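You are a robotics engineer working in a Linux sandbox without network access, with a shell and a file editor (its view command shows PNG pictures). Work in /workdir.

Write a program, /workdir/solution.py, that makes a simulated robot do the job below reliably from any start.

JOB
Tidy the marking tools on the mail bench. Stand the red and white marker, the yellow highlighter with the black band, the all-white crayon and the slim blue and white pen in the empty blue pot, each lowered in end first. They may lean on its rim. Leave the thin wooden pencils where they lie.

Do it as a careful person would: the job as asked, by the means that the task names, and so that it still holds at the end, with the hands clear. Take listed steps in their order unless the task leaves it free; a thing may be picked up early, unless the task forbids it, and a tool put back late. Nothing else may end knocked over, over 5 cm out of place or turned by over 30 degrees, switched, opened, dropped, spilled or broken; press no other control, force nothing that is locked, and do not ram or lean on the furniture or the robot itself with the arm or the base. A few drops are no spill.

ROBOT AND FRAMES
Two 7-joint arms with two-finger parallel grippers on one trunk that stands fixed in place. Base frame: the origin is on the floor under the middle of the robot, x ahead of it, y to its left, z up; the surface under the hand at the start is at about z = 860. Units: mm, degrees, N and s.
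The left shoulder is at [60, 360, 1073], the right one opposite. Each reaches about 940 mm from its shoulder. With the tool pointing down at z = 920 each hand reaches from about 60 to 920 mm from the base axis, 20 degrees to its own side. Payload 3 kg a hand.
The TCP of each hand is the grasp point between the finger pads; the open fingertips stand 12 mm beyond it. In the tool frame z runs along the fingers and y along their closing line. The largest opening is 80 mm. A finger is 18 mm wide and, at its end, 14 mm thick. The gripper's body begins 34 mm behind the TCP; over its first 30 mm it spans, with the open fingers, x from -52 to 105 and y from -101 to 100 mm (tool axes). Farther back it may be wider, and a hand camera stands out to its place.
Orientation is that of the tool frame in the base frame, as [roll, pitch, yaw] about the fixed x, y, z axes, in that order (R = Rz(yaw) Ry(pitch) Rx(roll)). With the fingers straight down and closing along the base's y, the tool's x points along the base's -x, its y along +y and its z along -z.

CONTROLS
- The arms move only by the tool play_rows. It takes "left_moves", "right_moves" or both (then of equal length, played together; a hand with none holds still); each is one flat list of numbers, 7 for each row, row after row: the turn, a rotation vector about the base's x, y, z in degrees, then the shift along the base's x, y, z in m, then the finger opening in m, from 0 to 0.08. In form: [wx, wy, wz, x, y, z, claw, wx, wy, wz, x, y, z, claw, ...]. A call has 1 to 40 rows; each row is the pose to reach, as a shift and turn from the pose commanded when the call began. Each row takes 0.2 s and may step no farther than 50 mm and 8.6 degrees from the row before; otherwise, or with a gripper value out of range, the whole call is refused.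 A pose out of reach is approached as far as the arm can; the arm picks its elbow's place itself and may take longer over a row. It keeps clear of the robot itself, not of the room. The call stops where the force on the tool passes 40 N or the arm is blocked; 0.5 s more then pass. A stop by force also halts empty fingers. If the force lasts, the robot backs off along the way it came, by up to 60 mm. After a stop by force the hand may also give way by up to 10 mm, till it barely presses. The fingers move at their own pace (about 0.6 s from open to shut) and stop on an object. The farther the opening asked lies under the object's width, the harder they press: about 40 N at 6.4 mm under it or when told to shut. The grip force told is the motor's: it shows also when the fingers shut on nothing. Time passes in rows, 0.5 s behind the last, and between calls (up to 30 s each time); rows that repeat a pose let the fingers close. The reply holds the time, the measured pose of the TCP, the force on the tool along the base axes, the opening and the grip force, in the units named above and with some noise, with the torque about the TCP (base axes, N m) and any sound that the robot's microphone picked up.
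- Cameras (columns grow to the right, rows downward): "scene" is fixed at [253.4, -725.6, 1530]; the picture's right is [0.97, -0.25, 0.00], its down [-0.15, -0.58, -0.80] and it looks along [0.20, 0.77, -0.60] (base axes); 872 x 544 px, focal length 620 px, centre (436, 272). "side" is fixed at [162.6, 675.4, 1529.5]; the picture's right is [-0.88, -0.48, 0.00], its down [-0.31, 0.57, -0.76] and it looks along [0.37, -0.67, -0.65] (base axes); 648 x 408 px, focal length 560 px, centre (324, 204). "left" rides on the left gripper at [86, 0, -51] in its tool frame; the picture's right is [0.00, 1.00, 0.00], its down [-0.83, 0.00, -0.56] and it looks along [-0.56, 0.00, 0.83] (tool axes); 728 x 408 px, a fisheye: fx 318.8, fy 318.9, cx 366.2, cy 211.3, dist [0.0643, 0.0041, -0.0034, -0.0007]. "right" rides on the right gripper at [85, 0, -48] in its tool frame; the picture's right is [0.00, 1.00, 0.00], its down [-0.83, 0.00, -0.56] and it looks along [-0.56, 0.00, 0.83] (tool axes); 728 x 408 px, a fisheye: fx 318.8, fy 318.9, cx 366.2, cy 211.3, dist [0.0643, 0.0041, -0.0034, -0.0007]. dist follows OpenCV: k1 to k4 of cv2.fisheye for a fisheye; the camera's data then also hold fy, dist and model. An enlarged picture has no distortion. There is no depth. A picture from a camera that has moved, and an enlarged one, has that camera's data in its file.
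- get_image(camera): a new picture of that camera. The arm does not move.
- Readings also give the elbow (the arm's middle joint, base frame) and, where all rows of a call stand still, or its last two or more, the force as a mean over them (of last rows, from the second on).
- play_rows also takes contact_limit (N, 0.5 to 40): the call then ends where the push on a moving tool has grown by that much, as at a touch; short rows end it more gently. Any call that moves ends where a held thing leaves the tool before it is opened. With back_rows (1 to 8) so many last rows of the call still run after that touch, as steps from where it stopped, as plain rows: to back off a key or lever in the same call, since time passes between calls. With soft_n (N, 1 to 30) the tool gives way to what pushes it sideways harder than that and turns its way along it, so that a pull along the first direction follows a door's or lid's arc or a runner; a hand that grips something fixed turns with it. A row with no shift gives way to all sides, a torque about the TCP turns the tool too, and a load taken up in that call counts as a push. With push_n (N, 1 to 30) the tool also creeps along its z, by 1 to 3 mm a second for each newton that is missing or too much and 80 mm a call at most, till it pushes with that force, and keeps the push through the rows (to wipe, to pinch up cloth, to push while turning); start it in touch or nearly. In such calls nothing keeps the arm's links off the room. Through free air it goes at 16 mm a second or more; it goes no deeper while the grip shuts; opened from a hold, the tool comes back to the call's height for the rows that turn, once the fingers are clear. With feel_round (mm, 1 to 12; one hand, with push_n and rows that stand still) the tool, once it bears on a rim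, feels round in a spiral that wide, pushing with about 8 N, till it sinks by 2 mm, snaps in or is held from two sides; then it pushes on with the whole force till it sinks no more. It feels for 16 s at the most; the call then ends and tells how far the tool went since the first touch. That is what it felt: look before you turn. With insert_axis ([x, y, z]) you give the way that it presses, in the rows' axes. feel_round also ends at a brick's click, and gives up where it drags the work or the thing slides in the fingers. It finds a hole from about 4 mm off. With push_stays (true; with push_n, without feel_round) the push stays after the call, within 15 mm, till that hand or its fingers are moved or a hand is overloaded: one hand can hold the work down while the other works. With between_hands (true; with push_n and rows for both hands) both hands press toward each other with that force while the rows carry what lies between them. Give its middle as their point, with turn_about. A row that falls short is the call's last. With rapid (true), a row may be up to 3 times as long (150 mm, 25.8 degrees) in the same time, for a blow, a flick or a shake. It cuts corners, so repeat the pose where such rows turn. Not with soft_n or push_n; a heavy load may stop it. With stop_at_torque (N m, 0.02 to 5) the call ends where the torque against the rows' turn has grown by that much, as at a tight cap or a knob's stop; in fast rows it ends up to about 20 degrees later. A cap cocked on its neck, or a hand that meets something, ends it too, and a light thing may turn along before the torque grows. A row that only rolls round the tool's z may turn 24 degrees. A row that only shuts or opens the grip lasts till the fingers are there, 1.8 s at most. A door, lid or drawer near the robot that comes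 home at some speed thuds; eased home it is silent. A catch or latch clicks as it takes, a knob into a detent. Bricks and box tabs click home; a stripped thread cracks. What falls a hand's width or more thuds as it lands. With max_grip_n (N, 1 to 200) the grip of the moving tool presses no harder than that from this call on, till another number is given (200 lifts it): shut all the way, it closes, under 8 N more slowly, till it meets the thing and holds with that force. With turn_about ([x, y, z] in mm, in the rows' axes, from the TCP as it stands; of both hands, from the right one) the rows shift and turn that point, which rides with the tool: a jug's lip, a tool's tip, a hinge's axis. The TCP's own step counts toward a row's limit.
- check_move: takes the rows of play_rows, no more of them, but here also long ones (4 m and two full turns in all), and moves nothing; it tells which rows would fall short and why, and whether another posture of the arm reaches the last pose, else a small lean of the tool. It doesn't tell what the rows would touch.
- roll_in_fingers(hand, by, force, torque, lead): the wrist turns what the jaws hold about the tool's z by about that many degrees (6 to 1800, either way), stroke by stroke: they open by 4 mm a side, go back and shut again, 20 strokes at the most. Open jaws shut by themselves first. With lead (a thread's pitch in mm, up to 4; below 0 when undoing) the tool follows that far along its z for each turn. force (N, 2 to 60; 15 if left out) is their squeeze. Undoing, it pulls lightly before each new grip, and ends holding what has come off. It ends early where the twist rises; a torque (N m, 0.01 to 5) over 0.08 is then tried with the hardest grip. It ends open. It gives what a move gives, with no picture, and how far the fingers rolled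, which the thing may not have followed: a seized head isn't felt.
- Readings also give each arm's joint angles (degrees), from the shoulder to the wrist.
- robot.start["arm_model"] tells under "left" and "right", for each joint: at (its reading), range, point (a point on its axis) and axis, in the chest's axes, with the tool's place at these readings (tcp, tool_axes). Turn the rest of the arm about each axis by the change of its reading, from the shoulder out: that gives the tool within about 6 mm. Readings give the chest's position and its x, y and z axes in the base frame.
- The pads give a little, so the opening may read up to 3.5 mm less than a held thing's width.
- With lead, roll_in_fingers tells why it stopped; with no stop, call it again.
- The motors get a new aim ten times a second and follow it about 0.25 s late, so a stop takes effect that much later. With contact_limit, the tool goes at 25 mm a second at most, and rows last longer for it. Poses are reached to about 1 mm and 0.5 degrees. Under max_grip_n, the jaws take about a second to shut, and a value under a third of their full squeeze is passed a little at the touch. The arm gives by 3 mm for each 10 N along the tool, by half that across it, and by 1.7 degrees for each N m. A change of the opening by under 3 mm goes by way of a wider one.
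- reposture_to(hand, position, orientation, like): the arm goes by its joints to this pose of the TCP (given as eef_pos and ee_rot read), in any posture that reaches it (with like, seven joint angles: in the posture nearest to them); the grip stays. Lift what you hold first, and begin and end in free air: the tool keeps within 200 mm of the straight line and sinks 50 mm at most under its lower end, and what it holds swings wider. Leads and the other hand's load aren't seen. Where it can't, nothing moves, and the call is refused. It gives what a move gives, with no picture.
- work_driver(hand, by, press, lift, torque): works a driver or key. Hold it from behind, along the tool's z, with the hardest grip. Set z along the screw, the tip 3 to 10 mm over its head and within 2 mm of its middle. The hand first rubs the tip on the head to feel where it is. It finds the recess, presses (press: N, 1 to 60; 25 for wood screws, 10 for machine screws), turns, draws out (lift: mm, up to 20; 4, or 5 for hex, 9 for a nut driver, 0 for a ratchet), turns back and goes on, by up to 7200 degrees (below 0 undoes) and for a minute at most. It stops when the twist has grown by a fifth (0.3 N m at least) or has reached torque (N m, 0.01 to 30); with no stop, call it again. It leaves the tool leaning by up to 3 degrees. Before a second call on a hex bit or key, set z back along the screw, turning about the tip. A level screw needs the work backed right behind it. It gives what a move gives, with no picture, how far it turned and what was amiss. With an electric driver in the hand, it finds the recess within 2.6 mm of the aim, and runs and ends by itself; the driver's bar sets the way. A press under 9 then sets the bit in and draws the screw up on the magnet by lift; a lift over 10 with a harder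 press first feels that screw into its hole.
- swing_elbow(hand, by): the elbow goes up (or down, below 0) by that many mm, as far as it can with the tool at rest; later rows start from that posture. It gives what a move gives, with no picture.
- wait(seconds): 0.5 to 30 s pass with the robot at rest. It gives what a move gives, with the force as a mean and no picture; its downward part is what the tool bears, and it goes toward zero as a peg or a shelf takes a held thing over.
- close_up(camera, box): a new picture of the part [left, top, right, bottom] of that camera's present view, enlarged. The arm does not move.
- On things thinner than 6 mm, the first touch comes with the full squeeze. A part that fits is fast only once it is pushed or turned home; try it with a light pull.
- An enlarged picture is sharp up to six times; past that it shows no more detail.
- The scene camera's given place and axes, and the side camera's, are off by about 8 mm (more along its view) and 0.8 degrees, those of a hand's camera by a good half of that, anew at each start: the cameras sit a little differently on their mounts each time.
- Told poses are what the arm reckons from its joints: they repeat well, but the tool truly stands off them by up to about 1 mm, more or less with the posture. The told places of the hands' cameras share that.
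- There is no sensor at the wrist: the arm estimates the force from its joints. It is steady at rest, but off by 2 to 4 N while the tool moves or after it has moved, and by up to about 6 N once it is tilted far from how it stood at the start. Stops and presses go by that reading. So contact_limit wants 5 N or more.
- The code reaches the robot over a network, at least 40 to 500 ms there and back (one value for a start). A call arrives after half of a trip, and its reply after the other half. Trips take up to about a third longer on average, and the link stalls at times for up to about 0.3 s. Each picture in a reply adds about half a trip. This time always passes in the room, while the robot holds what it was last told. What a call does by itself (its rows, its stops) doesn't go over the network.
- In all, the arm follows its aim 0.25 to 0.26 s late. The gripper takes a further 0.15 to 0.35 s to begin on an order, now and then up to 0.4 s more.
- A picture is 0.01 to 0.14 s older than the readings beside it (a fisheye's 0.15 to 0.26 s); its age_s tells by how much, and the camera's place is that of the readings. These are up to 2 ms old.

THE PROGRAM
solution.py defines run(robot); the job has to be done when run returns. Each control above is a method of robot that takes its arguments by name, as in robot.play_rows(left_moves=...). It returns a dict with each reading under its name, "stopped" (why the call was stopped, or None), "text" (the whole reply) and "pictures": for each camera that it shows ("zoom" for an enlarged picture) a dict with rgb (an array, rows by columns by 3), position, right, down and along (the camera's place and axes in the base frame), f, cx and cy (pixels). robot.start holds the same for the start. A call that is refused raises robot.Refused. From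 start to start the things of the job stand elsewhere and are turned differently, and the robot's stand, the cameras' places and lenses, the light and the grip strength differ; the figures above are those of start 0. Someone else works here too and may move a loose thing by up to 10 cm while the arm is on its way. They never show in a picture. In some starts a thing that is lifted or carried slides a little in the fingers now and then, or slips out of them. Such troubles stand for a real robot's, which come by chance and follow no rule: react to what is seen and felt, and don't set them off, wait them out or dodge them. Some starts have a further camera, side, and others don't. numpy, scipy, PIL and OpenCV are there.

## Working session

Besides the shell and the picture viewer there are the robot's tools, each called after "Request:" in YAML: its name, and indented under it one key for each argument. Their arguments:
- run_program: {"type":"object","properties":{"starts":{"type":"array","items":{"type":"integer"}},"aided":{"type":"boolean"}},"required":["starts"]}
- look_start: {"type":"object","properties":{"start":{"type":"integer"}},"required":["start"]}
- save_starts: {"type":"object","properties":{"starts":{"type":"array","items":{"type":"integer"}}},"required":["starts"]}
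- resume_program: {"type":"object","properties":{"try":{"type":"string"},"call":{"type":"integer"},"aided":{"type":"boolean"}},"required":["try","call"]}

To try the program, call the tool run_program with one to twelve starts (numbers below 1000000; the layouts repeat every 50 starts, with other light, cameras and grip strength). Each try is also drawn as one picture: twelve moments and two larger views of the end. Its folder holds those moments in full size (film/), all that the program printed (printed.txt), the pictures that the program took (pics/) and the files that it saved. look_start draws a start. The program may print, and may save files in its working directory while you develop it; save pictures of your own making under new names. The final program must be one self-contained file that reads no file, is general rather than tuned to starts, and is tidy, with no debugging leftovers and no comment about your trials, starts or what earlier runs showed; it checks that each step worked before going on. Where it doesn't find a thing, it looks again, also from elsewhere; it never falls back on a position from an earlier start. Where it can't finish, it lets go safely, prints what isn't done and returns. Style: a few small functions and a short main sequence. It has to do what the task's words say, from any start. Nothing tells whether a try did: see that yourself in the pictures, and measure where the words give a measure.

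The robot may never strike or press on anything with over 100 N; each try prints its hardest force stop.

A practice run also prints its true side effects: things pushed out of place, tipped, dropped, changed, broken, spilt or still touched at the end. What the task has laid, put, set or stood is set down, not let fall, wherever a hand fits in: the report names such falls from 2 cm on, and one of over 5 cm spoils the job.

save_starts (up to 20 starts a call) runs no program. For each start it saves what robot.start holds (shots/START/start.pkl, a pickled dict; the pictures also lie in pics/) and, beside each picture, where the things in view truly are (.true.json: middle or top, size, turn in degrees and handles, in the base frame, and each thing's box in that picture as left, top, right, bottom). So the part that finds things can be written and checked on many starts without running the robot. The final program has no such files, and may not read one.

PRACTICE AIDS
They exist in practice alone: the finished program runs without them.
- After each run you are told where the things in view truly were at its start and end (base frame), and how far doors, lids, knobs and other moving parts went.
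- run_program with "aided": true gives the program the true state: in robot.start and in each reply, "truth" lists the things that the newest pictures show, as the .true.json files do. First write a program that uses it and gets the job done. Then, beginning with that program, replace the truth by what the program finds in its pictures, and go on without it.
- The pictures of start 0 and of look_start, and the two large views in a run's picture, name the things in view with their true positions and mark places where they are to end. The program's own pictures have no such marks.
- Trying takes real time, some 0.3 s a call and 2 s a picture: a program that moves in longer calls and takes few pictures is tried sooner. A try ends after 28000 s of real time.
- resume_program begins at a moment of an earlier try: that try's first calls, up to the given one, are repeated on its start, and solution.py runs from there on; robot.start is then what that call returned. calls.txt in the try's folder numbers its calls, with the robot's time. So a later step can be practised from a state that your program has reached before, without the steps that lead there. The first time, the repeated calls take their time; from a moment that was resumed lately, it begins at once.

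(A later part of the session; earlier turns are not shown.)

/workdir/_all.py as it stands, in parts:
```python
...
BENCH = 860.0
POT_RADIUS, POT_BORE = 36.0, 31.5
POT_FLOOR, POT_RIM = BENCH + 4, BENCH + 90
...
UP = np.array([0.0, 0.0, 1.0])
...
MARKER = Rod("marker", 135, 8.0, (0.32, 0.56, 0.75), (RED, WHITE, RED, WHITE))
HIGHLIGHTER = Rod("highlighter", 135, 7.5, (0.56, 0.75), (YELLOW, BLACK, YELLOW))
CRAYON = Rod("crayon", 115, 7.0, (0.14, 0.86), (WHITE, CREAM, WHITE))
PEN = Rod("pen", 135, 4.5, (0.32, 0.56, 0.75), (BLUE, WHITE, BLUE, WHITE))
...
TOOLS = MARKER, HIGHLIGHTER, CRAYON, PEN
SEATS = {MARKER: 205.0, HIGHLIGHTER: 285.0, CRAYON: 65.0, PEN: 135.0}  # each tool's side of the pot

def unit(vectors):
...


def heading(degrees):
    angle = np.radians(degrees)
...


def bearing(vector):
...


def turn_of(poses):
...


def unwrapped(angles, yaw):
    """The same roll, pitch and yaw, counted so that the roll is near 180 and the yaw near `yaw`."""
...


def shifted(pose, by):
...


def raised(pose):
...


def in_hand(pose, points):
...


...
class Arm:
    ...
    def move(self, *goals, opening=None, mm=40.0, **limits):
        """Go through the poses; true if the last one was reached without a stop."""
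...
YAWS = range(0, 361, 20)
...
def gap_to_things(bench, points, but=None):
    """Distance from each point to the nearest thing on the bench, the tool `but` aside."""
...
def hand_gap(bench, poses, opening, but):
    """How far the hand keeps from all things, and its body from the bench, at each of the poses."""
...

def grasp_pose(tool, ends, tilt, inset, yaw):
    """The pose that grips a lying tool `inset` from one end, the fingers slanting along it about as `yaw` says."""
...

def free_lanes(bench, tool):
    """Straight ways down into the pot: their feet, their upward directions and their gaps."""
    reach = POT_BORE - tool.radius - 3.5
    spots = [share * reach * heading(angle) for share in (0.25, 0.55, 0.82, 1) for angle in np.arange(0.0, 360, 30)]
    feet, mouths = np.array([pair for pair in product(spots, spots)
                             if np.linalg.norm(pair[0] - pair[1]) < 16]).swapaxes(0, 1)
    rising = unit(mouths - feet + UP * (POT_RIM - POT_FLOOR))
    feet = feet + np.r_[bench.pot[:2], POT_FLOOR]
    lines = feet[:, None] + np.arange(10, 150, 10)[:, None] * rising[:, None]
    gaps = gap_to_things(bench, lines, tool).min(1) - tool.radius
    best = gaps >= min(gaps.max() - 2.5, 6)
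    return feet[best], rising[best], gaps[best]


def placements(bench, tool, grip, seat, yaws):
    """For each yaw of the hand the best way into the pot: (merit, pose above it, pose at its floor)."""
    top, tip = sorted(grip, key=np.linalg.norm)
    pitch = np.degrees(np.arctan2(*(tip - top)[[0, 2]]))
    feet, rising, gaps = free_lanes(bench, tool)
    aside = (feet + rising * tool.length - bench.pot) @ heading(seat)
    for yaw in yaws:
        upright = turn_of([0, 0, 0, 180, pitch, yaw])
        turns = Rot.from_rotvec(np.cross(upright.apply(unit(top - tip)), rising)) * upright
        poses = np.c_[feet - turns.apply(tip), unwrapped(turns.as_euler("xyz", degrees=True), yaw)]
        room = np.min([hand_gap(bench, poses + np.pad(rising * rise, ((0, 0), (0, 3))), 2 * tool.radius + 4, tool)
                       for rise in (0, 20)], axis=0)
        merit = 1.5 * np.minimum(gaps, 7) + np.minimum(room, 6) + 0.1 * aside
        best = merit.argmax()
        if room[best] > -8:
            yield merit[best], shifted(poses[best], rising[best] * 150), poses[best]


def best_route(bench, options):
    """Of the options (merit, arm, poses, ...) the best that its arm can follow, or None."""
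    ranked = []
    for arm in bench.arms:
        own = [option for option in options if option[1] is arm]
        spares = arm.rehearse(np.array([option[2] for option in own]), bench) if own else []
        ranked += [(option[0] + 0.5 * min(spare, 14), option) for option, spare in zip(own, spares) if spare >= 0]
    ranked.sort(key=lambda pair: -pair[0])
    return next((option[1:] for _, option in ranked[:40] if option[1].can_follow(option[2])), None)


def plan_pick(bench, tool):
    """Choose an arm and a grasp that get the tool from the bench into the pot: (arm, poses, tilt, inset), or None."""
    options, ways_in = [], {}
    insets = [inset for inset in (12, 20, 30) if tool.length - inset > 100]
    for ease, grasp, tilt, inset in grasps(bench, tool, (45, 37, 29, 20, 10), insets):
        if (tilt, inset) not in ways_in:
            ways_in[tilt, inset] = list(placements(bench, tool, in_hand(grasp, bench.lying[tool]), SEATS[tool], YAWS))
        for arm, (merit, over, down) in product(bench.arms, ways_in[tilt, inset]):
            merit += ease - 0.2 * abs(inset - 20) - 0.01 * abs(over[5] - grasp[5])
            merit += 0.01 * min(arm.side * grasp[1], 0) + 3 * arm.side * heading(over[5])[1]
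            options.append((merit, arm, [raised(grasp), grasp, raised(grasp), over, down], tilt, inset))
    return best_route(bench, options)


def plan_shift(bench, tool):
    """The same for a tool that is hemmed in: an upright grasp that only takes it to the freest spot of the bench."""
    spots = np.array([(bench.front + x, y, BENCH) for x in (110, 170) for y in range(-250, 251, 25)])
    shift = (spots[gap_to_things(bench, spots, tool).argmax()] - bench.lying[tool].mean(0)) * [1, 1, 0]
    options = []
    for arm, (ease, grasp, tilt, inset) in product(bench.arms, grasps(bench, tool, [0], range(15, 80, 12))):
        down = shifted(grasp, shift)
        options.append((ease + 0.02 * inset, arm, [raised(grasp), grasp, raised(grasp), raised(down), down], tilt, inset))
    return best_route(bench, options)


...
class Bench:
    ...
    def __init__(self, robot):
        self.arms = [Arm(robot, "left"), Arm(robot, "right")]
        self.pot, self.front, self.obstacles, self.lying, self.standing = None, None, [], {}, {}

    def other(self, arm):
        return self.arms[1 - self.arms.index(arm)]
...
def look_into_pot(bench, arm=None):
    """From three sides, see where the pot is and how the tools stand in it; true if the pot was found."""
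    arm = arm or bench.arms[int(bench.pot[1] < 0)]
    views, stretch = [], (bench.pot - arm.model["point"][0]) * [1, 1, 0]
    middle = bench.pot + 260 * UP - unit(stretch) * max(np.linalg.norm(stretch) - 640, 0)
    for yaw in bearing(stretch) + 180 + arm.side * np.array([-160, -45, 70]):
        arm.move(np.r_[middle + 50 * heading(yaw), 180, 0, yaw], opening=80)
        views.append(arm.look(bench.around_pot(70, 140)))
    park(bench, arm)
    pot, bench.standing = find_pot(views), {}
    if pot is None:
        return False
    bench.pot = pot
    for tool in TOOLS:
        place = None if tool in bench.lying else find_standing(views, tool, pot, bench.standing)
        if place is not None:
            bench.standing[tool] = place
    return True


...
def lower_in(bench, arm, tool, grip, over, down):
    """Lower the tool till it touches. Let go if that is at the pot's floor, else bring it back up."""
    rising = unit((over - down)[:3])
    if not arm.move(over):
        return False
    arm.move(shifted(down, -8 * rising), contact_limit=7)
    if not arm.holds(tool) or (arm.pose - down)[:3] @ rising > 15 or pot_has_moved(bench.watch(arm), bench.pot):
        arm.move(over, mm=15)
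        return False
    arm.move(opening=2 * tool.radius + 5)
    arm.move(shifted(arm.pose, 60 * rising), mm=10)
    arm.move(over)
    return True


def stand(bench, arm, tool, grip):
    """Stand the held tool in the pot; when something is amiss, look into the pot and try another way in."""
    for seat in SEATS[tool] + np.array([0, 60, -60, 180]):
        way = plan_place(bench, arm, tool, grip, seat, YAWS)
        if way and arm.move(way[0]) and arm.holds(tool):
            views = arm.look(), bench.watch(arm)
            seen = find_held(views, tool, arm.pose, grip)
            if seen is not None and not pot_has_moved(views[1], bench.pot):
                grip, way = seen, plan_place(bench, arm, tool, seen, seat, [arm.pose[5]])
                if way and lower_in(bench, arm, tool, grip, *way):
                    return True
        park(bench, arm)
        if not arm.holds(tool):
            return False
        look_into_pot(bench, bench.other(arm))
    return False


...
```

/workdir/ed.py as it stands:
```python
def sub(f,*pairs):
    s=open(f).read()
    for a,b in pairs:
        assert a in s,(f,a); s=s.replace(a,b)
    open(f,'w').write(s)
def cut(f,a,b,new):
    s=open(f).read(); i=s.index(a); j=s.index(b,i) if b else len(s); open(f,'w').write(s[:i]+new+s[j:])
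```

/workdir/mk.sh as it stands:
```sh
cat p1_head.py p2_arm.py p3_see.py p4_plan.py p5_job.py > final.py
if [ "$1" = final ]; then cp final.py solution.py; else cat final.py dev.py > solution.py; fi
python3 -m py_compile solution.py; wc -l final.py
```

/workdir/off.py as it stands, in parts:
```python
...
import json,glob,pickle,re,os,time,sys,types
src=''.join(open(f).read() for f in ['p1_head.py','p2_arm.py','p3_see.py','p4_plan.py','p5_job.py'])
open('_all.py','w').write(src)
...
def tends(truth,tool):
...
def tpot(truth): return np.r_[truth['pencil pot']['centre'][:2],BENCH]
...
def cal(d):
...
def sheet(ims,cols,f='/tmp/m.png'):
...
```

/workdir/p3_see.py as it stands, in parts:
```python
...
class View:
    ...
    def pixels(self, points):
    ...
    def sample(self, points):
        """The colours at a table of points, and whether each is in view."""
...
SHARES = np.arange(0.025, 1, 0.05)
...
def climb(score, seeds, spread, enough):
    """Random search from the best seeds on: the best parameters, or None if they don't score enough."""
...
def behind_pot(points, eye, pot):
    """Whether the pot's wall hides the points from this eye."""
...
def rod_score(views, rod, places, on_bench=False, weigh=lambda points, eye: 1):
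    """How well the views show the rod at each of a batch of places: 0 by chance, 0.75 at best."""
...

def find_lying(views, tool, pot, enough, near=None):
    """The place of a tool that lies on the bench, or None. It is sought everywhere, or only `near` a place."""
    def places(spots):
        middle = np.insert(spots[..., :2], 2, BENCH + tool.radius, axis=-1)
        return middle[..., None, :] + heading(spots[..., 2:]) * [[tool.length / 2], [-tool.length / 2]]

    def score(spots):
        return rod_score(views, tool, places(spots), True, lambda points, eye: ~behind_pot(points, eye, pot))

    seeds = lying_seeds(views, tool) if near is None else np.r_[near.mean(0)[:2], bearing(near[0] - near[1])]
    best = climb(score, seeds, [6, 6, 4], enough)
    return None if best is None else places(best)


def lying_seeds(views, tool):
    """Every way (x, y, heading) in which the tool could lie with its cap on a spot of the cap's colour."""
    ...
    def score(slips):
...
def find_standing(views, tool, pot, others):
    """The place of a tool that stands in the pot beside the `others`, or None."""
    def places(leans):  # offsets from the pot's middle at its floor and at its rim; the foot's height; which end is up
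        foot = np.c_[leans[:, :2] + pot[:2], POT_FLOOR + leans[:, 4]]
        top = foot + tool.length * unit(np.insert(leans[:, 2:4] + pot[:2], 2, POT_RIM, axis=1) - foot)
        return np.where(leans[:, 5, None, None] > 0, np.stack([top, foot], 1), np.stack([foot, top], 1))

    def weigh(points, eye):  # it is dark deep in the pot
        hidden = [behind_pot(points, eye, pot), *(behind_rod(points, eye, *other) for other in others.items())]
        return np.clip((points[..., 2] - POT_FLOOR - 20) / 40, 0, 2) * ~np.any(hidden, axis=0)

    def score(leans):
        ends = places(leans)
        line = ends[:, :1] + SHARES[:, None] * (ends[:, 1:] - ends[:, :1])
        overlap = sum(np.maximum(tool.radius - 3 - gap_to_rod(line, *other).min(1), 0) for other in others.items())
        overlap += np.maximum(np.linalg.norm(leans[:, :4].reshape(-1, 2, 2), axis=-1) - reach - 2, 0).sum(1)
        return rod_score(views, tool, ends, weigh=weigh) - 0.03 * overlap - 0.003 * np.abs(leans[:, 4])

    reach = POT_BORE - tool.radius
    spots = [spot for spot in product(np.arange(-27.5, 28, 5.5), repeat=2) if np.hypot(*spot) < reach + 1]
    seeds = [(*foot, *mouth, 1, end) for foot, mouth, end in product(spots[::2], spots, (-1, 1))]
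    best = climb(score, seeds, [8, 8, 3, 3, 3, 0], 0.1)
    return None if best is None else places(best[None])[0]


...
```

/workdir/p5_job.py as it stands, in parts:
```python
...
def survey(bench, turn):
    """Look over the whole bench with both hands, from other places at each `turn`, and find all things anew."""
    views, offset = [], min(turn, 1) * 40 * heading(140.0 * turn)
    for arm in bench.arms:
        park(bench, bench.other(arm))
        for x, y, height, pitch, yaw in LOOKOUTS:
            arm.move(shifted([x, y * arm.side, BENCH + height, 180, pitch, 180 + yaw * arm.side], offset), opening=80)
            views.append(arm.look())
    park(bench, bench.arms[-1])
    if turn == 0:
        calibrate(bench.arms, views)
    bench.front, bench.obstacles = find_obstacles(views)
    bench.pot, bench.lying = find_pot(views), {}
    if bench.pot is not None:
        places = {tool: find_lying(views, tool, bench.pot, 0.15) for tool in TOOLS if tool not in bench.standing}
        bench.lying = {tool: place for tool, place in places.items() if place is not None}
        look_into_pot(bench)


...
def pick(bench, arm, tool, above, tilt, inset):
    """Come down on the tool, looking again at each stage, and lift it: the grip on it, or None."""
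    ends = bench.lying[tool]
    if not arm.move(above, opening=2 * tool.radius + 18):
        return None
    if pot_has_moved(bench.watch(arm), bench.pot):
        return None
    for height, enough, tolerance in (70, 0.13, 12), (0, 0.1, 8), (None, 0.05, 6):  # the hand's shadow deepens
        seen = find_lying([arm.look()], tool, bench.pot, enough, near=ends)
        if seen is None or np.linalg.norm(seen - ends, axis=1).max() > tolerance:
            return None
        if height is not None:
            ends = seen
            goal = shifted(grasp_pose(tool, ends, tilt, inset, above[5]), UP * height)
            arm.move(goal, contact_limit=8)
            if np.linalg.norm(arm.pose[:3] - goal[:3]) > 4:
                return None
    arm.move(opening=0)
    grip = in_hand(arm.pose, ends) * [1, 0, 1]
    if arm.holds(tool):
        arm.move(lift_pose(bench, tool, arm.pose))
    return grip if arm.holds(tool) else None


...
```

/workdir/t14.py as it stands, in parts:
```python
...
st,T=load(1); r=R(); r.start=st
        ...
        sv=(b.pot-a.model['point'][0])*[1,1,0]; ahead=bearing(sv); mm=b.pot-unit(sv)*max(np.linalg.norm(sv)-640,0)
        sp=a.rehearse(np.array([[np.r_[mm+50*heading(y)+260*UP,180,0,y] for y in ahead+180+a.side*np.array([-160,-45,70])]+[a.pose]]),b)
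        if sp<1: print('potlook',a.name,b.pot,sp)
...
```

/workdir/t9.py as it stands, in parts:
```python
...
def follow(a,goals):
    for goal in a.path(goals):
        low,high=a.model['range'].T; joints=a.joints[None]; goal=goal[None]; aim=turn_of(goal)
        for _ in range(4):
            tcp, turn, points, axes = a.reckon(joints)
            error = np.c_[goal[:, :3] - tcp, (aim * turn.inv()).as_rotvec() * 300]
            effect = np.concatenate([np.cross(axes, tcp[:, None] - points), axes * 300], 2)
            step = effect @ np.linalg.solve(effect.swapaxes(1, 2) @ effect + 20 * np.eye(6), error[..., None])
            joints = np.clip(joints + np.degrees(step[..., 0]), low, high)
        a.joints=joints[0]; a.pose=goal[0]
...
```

```bash
cd /workdir; cat > t18.py <<'E'
from off import *
import _all
class B: pass
def lanes(bench,tool,relax,lean):
    reach = POT_BORE - tool.radius - 3.5
    spots = [share * reach * heading(angle) for share in (0.3, 0.6, 0.85, 1) for angle in np.arange(0.0, 360, 20)]
    feet, mouths = np.array([pair for pair in product(spots, spots) if np.linalg.norm(pair[0] - pair[1]) < lean]).swapaxes(0, 1)
    rising = unit(mouths - feet + UP * (POT_RIM - POT_FLOOR))
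    feet = feet + np.r_[bench.pot[:2], POT_FLOOR]
    h=np.arange(10, 150, 10)
    lines = feet[:, None] + h[:, None] * rising[:, None]
    gaps = (gap_to_things(bench, lines, tool)+relax*np.maximum(80-h,0)).min(1) - tool.radius
    best = gaps >= min(gaps.max() - 2.5, 3.4)
    return feet[best], rising[best], gaps[best]
def seq(seats,arms,relax,wf,wt,lean=14,cap=6):
    b=B(); b.pot=np.array([400,0,860.]); b.obstacles=[]; b.lying={}; b.standing={}; out=[]
    for t,s,a in zip(TOOLS,seats,arms):
        ends=np.array([[0,0,860+t.radius],[t.length,0,860+t.radius]]); best=None
        feet,rising,gaps=lanes(b,t,relax,lean)
        for inset in ((12,) if t in(CRAYON,PEN) else (20,)):
          grip=in_hand(grasp_pose(t,ends,45,inset,0.),ends); top,tip=grip
          aside=(wt*(feet+rising*t.length-b.pot)+wf*(feet-b.pot))@heading(float(s))
          for yaw in (range(40,141,20) if a=='L' else range(220,321,20)):
            upright = turn_of([0, 0, 0, 180, 45, yaw])
            turns = Rot.from_rotvec(np.cross(upright.apply(unit(top - tip)), rising)) * upright
            poses = np.c_[feet - turns.apply(tip), unwrapped(turns.as_euler("xyz", degrees=True), yaw)]
            room=hand_gap(b,poses,2*t.radius+4,t)
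            m=1.5*np.minimum(gaps,cap)+np.minimum(room,6)+aside+3*abs(heading(float(yaw))[1]); i=m.argmax()
            if best is None or m[i]>best[0]: best=(m[i],feet[i],rising[i],gaps[i],room[i],yaw)
        _,f,r,g,ro,yaw=best; b.standing[t]=np.array([f+r*t.length,f]); tp=f+r*t.length-b.pot
        out.append('%.1f/%4.1f y%3d f%2.0f t%2.0f@%3.0f'%(g,ro,yaw,np.hypot(*(f-b.pot)[:2]),np.hypot(*tp[:2]),bearing(tp)%360))
    return out
for seats in [(205,285,65,135),(215,300,40,125),(225,310,40,130)]:
  for relax,wf,wt in [(0,0,.1),(.06,0,.1),(.06,0,.25),(.06,.15,.2)]:
    for arms in ('LRLL','RRLL'): print(seats,relax,wf,wt,arms,' | '.join(seq(seats,arms,relax,wf,wt)),flush=True)
E
time python3 t18.py
```

```text
(205, 285, 65, 135) 0 0 0.1 LRLL 6.3/11.7 y 80 f 6 t24@205 | 6.7/ 6.7 y300 f17 t21@282 | 5.5/ 5.5 y 60 f18 t11@ 60 | 3.8/ 7.4 y100 f20 t26@148
(205, 285, 65, 135) 0 0 0.1 RRLL 6.3/10.8 y260 f 6 t24@205 | 6.7/ 6.7 y300 f17 t21@282 | 5.5/ 5.5 y 60 f18 t11@ 60 | 3.8/ 7.4 y100 f20 t26@148
(205, 285, 65, 135) 0.06 0 0.1 LRLL 6.3/11.7 y 80 f 6 t24@205 | 6.6/ 8.0 y300 f12 t22@289 | 8.7/ 5.6 y 80 f21 t10@ 80 | 3.8/ 7.5 y100 f20 t26@112
(205, 285, 65, 135) 0.06 0 0.1 RRLL 6.3/10.8 y260 f 6 t24@205 | 6.6/ 8.0 y300 f12 t22@289 | 8.7/ 5.6 y 80 f21 t10@ 80 | 3.8/ 7.5 y100 f20 t26@112
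(205, 285, 65, 135) 0.06 0 0.25 LRLL 6.3/11.7 y 80 f 6 t24@205 | 6.6/ 8.0 y300 f12 t22@289 | 7.7/ 5.5 y 80 f18 t11@ 80 | 3.8/ 7.9 y120 f20 t26@132
(205, 285, 65, 135) 0.06 0 0.25 RRLL 6.3/10.8 y260 f 6 t24@205 | 6.6/ 8.0 y300 f12 t22@289 | 7.7/ 5.5 y 80 f18 t11@ 80 | 3.8/ 7.9 y120 f20 t26@132
(205, 285, 65, 135) 0.06 0.15 0.2 LRLL 6.3/14.5 y 80 f20 t15@200 | 6.4/ 6.3 y300 f17 t18@291 | 7.5/ 5.6 y 60 f21 t10@ 60 | 5.9/ 6.3 y100 f14 t26@151
(205, 285, 65, 135) 0.06 0.15 0.2 RRLL 6.3/14.5 y260 f20 t15@200 | 6.4/ 6.3 y300 f17 t18@291 | 7.5/ 5.6 y 60 f21 t10@ 60 | 5.9/ 6.3 y100 f14 t26@151
(215, 300, 40, 125) 0 0 0.1 LRLL 6.3/11.2 y 80 f 6 t24@215 | 6.7/ 6.3 y300 f17 t21@342 | 7.1/ 3.3 y100 f18 t11@ 90 | 3.8/ 7.4 y140 f20 t26@152
(215, 300, 40, 125) 0 0 0.1 RRLL 6.3/10.4 y260 f 6 t24@215 | 6.7/ 6.3 y300 f17 t21@342 | 7.1/ 3.3 y100 f18 t11@ 90 | 3.8/ 7.4 y140 f20 t26@152
(215, 300, 40, 125) 0.06 0 0.1 LRLL 6.3/11.2 y 80 f 6 t24@215 | 5.9/ 6.3 y300 f12 t22@329 | 8.7/ 5.6 y100 f21 t10@100 | 3.8/ 7.5 y120 f20 t26@132
(215, 300, 40, 125) 0.06 0 0.1 RRLL 6.3/10.4 y260 f 6 t24@215 | 5.9/ 6.3 y300 f12 t22@329 | 8.7/ 5.6 y100 f21 t10@100 | 3.8/ 7.5 y120 f20 t26@132
(215, 300, 40, 125) 0.06 0 0.25 LRLL 6.3/11.2 y 80 f 6 t24@215 | 5.9/ 6.3 y300 f12 t22@329 | 8.7/ 5.6 y100 f21 t10@100 | 3.6/ 8.8 y120 f14 t29@135
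(215, 300, 40, 125) 0.06 0 0.25 RRLL 6.3/10.4 y260 f 6 t24@215 | 5.9/ 6.3 y300 f12 t22@329 | 8.7/ 5.6 y100 f21 t10@100 | 3.6/ 8.8 y120 f14 t29@135
(215, 300, 40, 125) 0.06 0.15 0.2 LRLL 6.3/14.8 y 80 f20 t15@220 | 6.4/ 6.3 y320 f17 t18@311 | 8.6/ 5.4 y 80 f21 t11@ 73 | 7.2/ 7.0 y120 f20 t24@157
(215, 300, 40, 125) 0.06 0.15 0.2 RRLL 6.3/14.5 y260 f20 t15@220 | 6.4/ 6.3 y320 f17 t18@311 | 8.6/ 5.4 y 80 f21 t11@ 73 | 7.2/ 7.0 y120 f20 t24@157
(225, 310, 40, 130) 0 0 0.1 LRLL 6.3/12.8 y 80 f 6 t24@225 | 6.7/ 6.7 y320 f17 t21@302 | 5.5/ 5.5 y 80 f18 t11@ 80 | 3.8/ 6.6 y100 f20 t26@112
(225, 310, 40, 130) 0 0 0.1 RRLL 6.3/11.1 y260 f 6 t24@225 | 6.7/ 6.7 y320 f17 t21@302 | 5.5/ 5.5 y 80 f18 t11@ 80 | 3.8/ 6.6 y100 f20 t26@112
(225, 310, 40, 130) 0.06 0 0.1 LRLL 6.3/12.8 y 80 f 6 t24@225 | 6.6/ 6.5 y300 f12 t22@349 | 6.5/ 3.1 y 80 f21 t17@ 92 | 3.8/ 5.8 y140 f20 t26@152
(225, 310, 40, 130) 0.06 0 0.1 RRLL 6.3/11.1 y260 f 6 t24@225 | 6.6/ 6.5 y300 f12 t22@349 | 6.5/ 3.1 y 80 f21 t17@ 92 | 3.8/ 5.8 y140 f20 t26@152
(225, 310, 40, 130) 0.06 0 0.25 LRLL 6.3/12.8 y 80 f 6 t24@225 | 6.6/ 8.0 y320 f12 t22@309 | 9.7/ 5.5 y 80 f18 t11@ 80 | 5.8/ 7.3 y140 f20 t20@140
(225, 310, 40, 130) 0.06 0 0.25 RRLL 6.3/11.1 y260 f 6 t24@225 | 6.6/ 8.0 y320 f12 t22@309 | 9.7/ 5.5 y 80 f18 t11@ 80 | 5.8/ 7.3 y140 f20 t20@140
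(225, 310, 40, 130) 0.06 0.15 0.2 LRLL 6.3/14.8 y 80 f20 t15@220 | 6.7/ 6.7 y320 f20 t20@342 | 6.8/ 5.3 y100 f21 t11@ 93 | 5.9/ 6.8 y120 f 7 t27@137
(225, 310, 40, 130) 0.06 0.15 0.2 RRLL 6.3/14.5 y260 f20 t15@220 | 6.7/ 6.7 y320 f20 t20@342 | 6.8/ 5.3 y100 f21 t11@ 93 | 5.9/ 6.8 y120 f 7 t27@137
real	0m5.163s
user	0m3.800s
sys	0m0.410s
```

```bash
cd /workdir; cat > e6.py <<'E'
from ed import *
sub('p1_head.py',("{MARKER: 205.0, HIGHLIGHTER: 285.0, CRAYON: 65.0, PEN: 135.0}","{MARKER: 215.0, HIGHLIGHTER: 300.0, CRAYON: 45.0, PEN: 130.0}"))
sub('p3_see.py',("[8, 8, 3, 3, 3, 0], 0.1)","[8, 8, 3, 3, 3, 0], 0.5 / tool.radius)  # a slim tool fits by chance more easily"))
cut('p4_plan.py','def free_lanes(','def best_route(','''def free_lanes(bench, tool):
    """The best straight ways down into the pot: their feet, their upward directions and their merits."""
    reach, heights = POT_BORE - tool.radius - 3.5, np.arange(10, 150, 10)
    spots = [share * reach * heading(angle) for share in (0.3, 0.6, 0.85, 1) for angle in np.arange(0.0, 360, 20)]
    feet, mouths = np.array([pair for pair in product(spots, spots)
                             if np.linalg.norm(pair[0] - pair[1]) < 14]).swapaxes(0, 1)
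    rising = unit(mouths - feet + UP * (POT_RIM - POT_FLOOR))
    feet = feet + np.r_[bench.pot[:2], POT_FLOOR]
    gaps = gap_to_things(bench, feet[:, None] + heights[:, None] * rising[:, None], tool) - tool.radius
    gaps += 0.05 * np.maximum(80 - heights, 0)  # deep down the tip slides off what it grazes
    merits = 1.5 * np.minimum(gaps.min(1), 6.5) + 0.3 * mouths @ heading(SEATS[tool])
    best = np.argsort(-merits)[:300]
    return feet[best], rising[best], merits[best]


def placements(bench, tool, grip, yaws):
    """For each yaw of the hand the best way into the pot: (merit, pose above it, pose at its floor)."""
    top, tip = sorted(grip, key=np.linalg.norm)
    pitch = np.degrees(np.arctan2(*(tip - top)[[0, 2]]))
    feet, rising, merits = free_lanes(bench, tool)
    for yaw in yaws:
        upright = turn_of([0, 0, 0, 180, pitch, yaw])
        turns = Rot.from_rotvec(np.cross(upright.apply(unit(top - tip)), rising)) * upright
        poses = np.c_[feet - turns.apply(tip), unwrapped(turns.as_euler("xyz", degrees=True), yaw)]
        room = np.min([hand_gap(bench, poses + np.pad(rising * rise, ((0, 0), (0, 3))), 2 * tool.radius + 4, tool)
                       for rise in (0, 15, 30)], axis=0)
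        tried = sum(np.linalg.norm((poses - miss) * [1, 1, 0, 0, 0, 0.2], axis=1) < 10 for miss in bench.misses)
        merit = merits + np.minimum(room, 6) + np.minimum(room, 3) - 8 * tried
        best = merit.argmax()
        if room[best] > -8:
            yield merit[best], shifted(poses[best], rising[best] * 150), poses[best]


''')
sub('p4_plan.py',("bench.lying[tool]), SEATS[tool], YAWS)","bench.lying[tool]), YAWS)"),("tool, grip, seat, yaws)","tool, grip, yaws)"),
('''        down = shifted(grasp, shift)
        options.append((ease + 0.02 * inset, arm, [raised(grasp), grasp, raised(grasp), raised(down), down], tilt, inset))
''','''        route = [raised(grasp), grasp, raised(grasp), raised(shifted(grasp, shift)), shifted(grasp, shift)]
        options.append((ease + 0.02 * inset, arm, route, tilt, inset))
'''))
sub('p5_job.py',("    for seat in SEATS[tool] + np.array([0, 60, -60, 180]):\n","    for _ in range(4):\n"),("grip, seat, YAWS","grip, YAWS"),("seen, seat, [","seen, ["),
("self.pot, self.front, self.obstacles, self.lying, self.standing = None, None, [], {}, {}\n","self.pot, self.front, self.obstacles, self.lying, self.standing = None, None, [], {}, {}\n        self.misses = []  # poses in the pot that the hand could not get down to\n"),
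("        arm.move(over, mm=15)\n        return False\n","        bench.misses.append(down)\n        arm.move(over, mm=15)\n        return False\n    bench.misses.clear()\n"),
("From three sides","From four sides"),("np.array([-160, -45, 70])","np.linspace(-165, 70, 4)"))
sub('t14.py',("np.array([-160,-45,70])","np.linspace(-165,70,4)"))
E
python3 e6.py; sh mk.sh
cat > t19.py <<'E'
from off import *
import _all
def surveys(d):
    arms,V=cal(d); s=[v for v in V if v.tag.startswith('survey')]
    return [s[i:i+8] for i in range(0,len(s)-7,8)]
def places(spots,tool=CRAYON):
    middle = np.insert(spots[..., :2], 2, BENCH + tool.radius, axis=-1)
    return middle[..., None, :] + heading(spots[..., 2:]) * [[tool.length / 2], [-tool.length / 2]]
if __name__=='__main__':
  ims=[]
  for d in sys.argv[1:]:
    g=surveys(d)[0]; T=g[-1].truth; pot=tpot(T); c=np.array(T['lumber crayon']['centre'][:2])
    sc=lambda s,vs=g: rod_score(vs,CRAYON,places(s),True,lambda p,e:~behind_pot(p,e,pot))
    seeds=lying_seeds(g,CRAYON)
    t=climb(sc,np.r_[c,T['lumber crayon']['yaw']],[6,6,4],-9)
    f=climb(lambda s:sc(s)-(np.linalg.norm(s[:,:2]-c,axis=1)<100),seeds,[6,6,4],-9)
    print(d,'true',sc(t[None]),[round(float(sc(t[None],[v])[0]),2) for v in g],'false',f.round(),sc(f[None]),flush=True)
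    for s in (t,f):
        e=places(s); vs=sorted([v for v in g if v.sample(e[None])[1].all()],key=lambda v:np.linalg.norm(v.eye-e.mean(0)))[:2]
        u,w=np.mgrid[-80:80:.8,-32:32:.8]; P=e.mean(0)+u[...,None]*heading(s[2])+w[...,None]*heading(s[2]+90)
        for v in (vs*2)[:2]: ims.append(cv2.remap(v.picture['rgb'],np.float32(v.pixels(P)),None,cv2.INTER_LINEAR))
        if not vs: ims+=[ims[0]*0]*2
  sheet(ims,16)
E
time python3 t19.py runs/007_start{1,6,8} runs/008_start{2,3,13,16,19}
```

```text
800 final.py
runs/007_start1 true [0.24] [0.18, 0.0, -0.01, 0.0, 0.18, 0.0, 0.22, 0.18] false [ 337. -621.  178.] [0.13]
runs/007_start6 true [0.41] [0.5, 0.4, 0.27, 0.45, 0.27, 0.0, 0.0, 0.0] false [571. 444. 181.] [0.17]
runs/007_start8 true [0.38] [0.5, 0.34, 0.24, 0.42, 0.17, 0.0, 0.01, 0.0] false [ 327. -671.   87.] [0.14]
runs/008_start2 true [0.23] [0.25, 0.0, -0.03, 0.04, 0.23, 0.0, 0.13, 0.1] false [383. 588. 184.] [0.16]
runs/008_start3 true [0.47] [0.47, 0.48, 0.45, 0.4, 0.2, 0.0, 0.0, 0.0] false [ 475. -525.   87.] [0.15]
runs/008_start13 true [0.38] [0.32, 0.3, 0.16, 0.45, 0.07, 0.0, 0.0, 0.0] false [386. 636. 185.] [0.18]
runs/008_start16 true [0.49] [0.47, 0.0, 0.45, 0.07, 0.35, 0.0, 0.49, 0.06] false [385. 638. 186.] [0.16]
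runs/008_start19 true [0.34] [0.32, 0.0, 0.31, 0.22, 0.27, 0.0, 0.02, 0.0] false [338. 636. 185.] [0.18]
real	1m0.854s
user	0m56.061s
sys	0m4.154s
```

View /tmp/m.png

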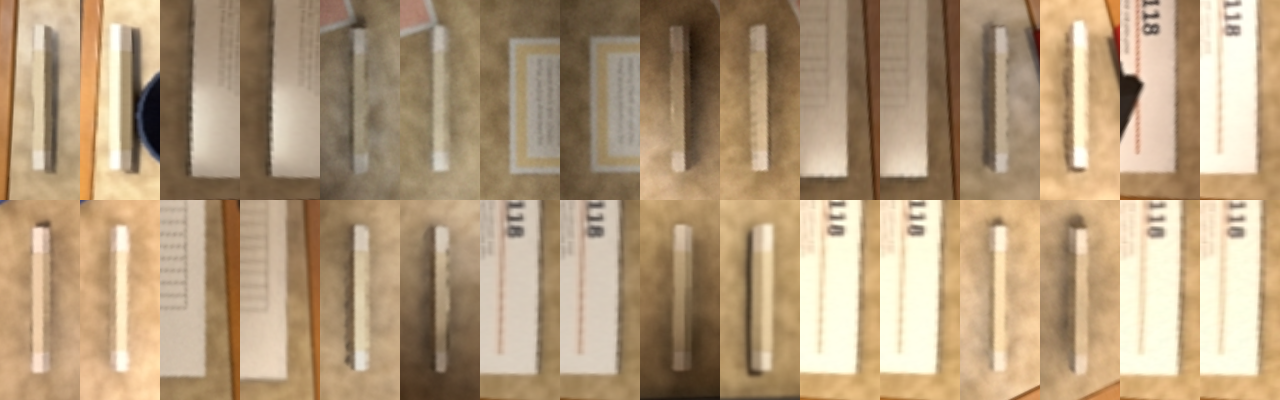

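```bash
cd /workdir; cat > e7.py <<'E'
from ed import *
sub('p3_see.py',('''def find_lying(''','''def stands_out(views, tool, places):
    """1 where a lying tool's hue differs from what is on both of its sides; 0 for such as the margin of a sheet."""
    hues = np.array(tool.colours)[np.searchsorted(tool.joints, SHARES)] * [0, 1, 1]
    along, total, count = places[:, 1:] - places[:, :1], 0, 0.1
    line, aside = places[:, :1] + SHARES[:, None] * along, np.cross(unit(along), UP) * (tool.radius + 10)
    for view in views:
        colours, seen = map(np.array, zip(*(view.sample(line + side * aside) for side in (0, -1, 1))))
        share = ((colours[0] - colours[1:]) * hues).sum(-1) / (hues ** 2).sum(-1)
        total, count = total + (share.clip(-1, 1) * seen.all(0)).sum(-1), count + seen.all(0).sum(-1)
    return np.clip(2 * total.min(0) / count, 0, 1)


def find_lying('''),
('''        return rod_score(views, tool, places(spots), True, lambda points, eye: ~behind_pot(points, eye, pot))
''','''        edges = rod_score(views, tool, places(spots), True, lambda points, eye: ~behind_pot(points, eye, pot))
        return edges - 0.15 * (1 - stands_out(views, tool, places(spots)))
'''))
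sub('t19.py',("~behind_pot(p,e,pot))\n","~behind_pot(p,e,pot))-.15*(1-stands_out(vs,CRAYON,places(s)))\n"),("[round(float(sc(t[None],[v])[0]),2) for v in g]","stands_out(g,CRAYON,places(np.array([t,f])))"))
E
python3 e7.py; sh mk.sh; time python3 t19.py runs/007_start{1,6,8} runs/008_start{2,3,13,16,19} runs/004_start{4,5,7,9,10}
```

```text
813 final.py
runs/007_start1 true [0.24] [1.   0.87] false [339. 534. 184.] [0.08]
runs/007_start6 true [0.41] [1.   0.81] false [338. 585. 184.] [0.09]
runs/007_start8 true [0.38] [1.   0.91] false [486. 543.   2.] [0.08]
runs/008_start2 true [0.23] [1.   0.81] false [384. 588. 183.] [0.13]
runs/008_start3 true [0.47] [1.   0.89] false [536. 686. 184.] [0.1]
runs/008_start13 true [0.38] [1.   0.71] false [386. 635. 184.] [0.14]
runs/008_start16 true [0.49] [1.   0.91] false [387. 637. 184.] [0.13]
runs/008_start19 true [0.34] [1.   0.83] false [339. 636. 184.] [0.15]Traceback (most recent call last):
  File "/workdir/t19.py", line 12, in <module>
    g=surveys(d)[0]; T=g[-1].truth; pot=tpot(T); c=np.array(T['lumber crayon']['centre'][:2])
      ~~~~~~~~~~^^^
IndexError: list index out of range

real	1m19.424s
user	1m15.833s
sys	0m4.131s
```

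View /tmp/m.png

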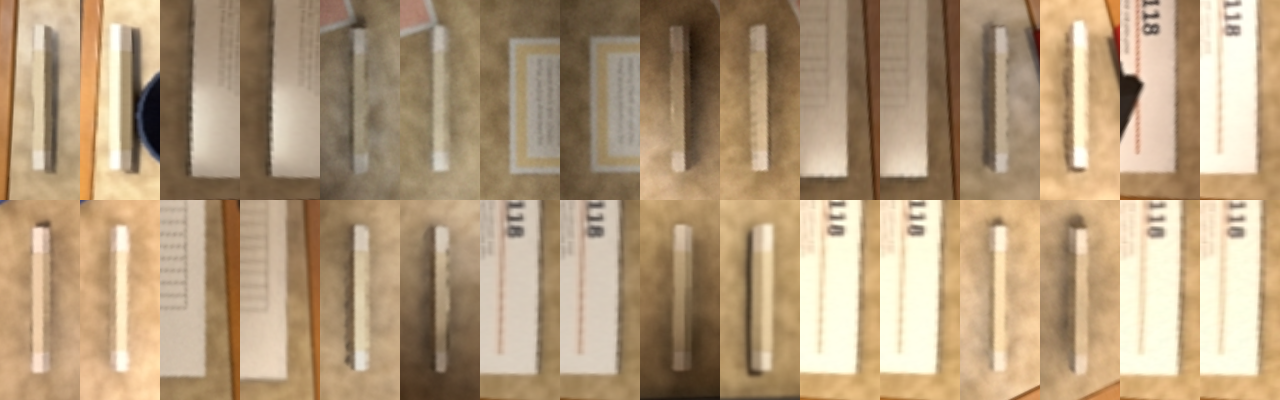

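```bash
cd /workdir; python3 - <<'E'
from ed import *
sub('p3_see.py',('''    line, aside = places[:, :1] + SHARES[:, None] * along, np.cross(unit(along), UP) * (tool.radius + 10)
''','''    line = places[:, :1] + SHARES[:, None] * along
    aside = np.cross(unit(along), UP) * (tool.radius + np.resize([4, 10, 16, 22], (len(SHARES), 1)))
'''))
E
sh mk.sh; time python3 t19.py runs/007_start{1,6,8} runs/008_start{2,3,13,16,19}
cat > t20.py <<'E'
from t19 import *
import collections
cl=_all.climb; S={}
def climb2(score,seeds,spread,enough):
    b=cl(score,seeds,spread,-9); S['s']=float(score(b[None])[0]); return b
_all.climb=climb2
N={t.name:t for t in TOOLS}; res=collections.defaultdict(list)
for d in sys.argv[1:]:
    arms,V=cal(d)
    for v in V:
        if v.tag.startswith('pick'):
            t=N[v.tag.split()[1]]; e=tends(v.truth,t)
            if e[0,2]>880 or np.linalg.norm((e-v.pose[:3])[:,:2],axis=1).min()>35: continue
            rs=[]
            for ee in (e,e[::-1]): p=find_lying([v],t,tpot(v.truth),0,near=ee); rs.append((S['s'],p))
            s,p=max(rs,key=lambda x:x[0]); res[t.name].append((round(s,2),round(float(stands_out([v],t,p[None])[0]),2),round(float(np.linalg.norm(p.mean(0)-e.mean(0))),1)))
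for k,r in res.items(): print(k,len(r),sorted(r)[:5],'maxerr',max(x[2] for x in r))
E
time python3 t20.py runs/007_start{1,6,8} runs/008_start{2,3,13,16,19}
```

```text
814 final.py
runs/007_start1 true [0.24] [1. 1.] false [517. 164. 269.] [0.05]
runs/007_start6 true [0.41] [1. 1.] false [621. 342. 267.] [0.07]
runs/007_start8 true [0.38] [1.   0.99] false [668. 163. 268.] [0.06]
runs/008_start2 true [0.23] [1. 1.] false [671. 355. 268.] [0.08]
runs/008_start3 true [0.47] [1.   0.96] false [753. 509. 136.] [0.11]
runs/008_start13 true [0.38] [1.   0.25] false [386. 636. 185.] [0.07]
runs/008_start16 true [0.49] [1. 1.] false [567. 402. 274.] [0.07]
runs/008_start19 true [0.34] [1. 1.] false [519. 390. 275.] [0.08]
real	1m19.307s
user	1m16.410s
sys	0m2.892s
Traceback (most recent call last):
  File "/workdir/t20.py", line 3, in <module>
    cl=_all.climb; S={}
       ^^^^
NameError: name '_all' is not defined. Did you mean: 'all'?

real	0m0.675s
user	0m0.785s
sys	0m0.056s
```

```bash
cd /workdir; sed -i 's/^import collections$/import collections,_all/' t20.py; time python3 t20.py runs/007_start{1,6,8} runs/008_start{2,3,13,16,19}
```

```text
marker 26 [(0.32, 1.0, 3.6), (0.4, 1.0, 0.4), (0.41, 1.0, 1.1), (0.42, 1.0, 2.4), (0.43, 1.0, 0.8)] maxerr 3.8
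highlighter 30 [(0.35, 1.0, 3.5), (0.39, 1.0, 2.8), (0.42, 1.0, 1.6), (0.42, 1.0, 2.0), (0.43, 1.0, 1.1)] maxerr 3.6
crayon 27 [(0.12, 1.0, 2.7), (0.16, 1.0, 3.0), (0.22, 1.0, 2.4), (0.23, 0.84, 2.5), (0.24, 1.0, 2.8)] maxerr 3.6
pen 35 [(0.45, 1.0, 2.5), (0.46, 1.0, 1.8), (0.48, 1.0, 1.9), (0.48, 1.0, 2.1), (0.49, 1.0, 1.3)] maxerr 2.5
real	1m10.846s
user	1m4.086s
sys	0m2.305s
```

```bash
cd /workdir; python3 - <<'E'
from ed import *
sub('p5_job.py',("bench.pot, 0.15)","bench.pot, 0.12)"),("(70, 0.13, 12), (0, 0.1, 8), (None, 0.05, 6)","(70, 0.11, 12), (0, 0.08, 8), (None, 0.04, 6)"))
E
sh mk.sh
```

```text
814 final.py
```

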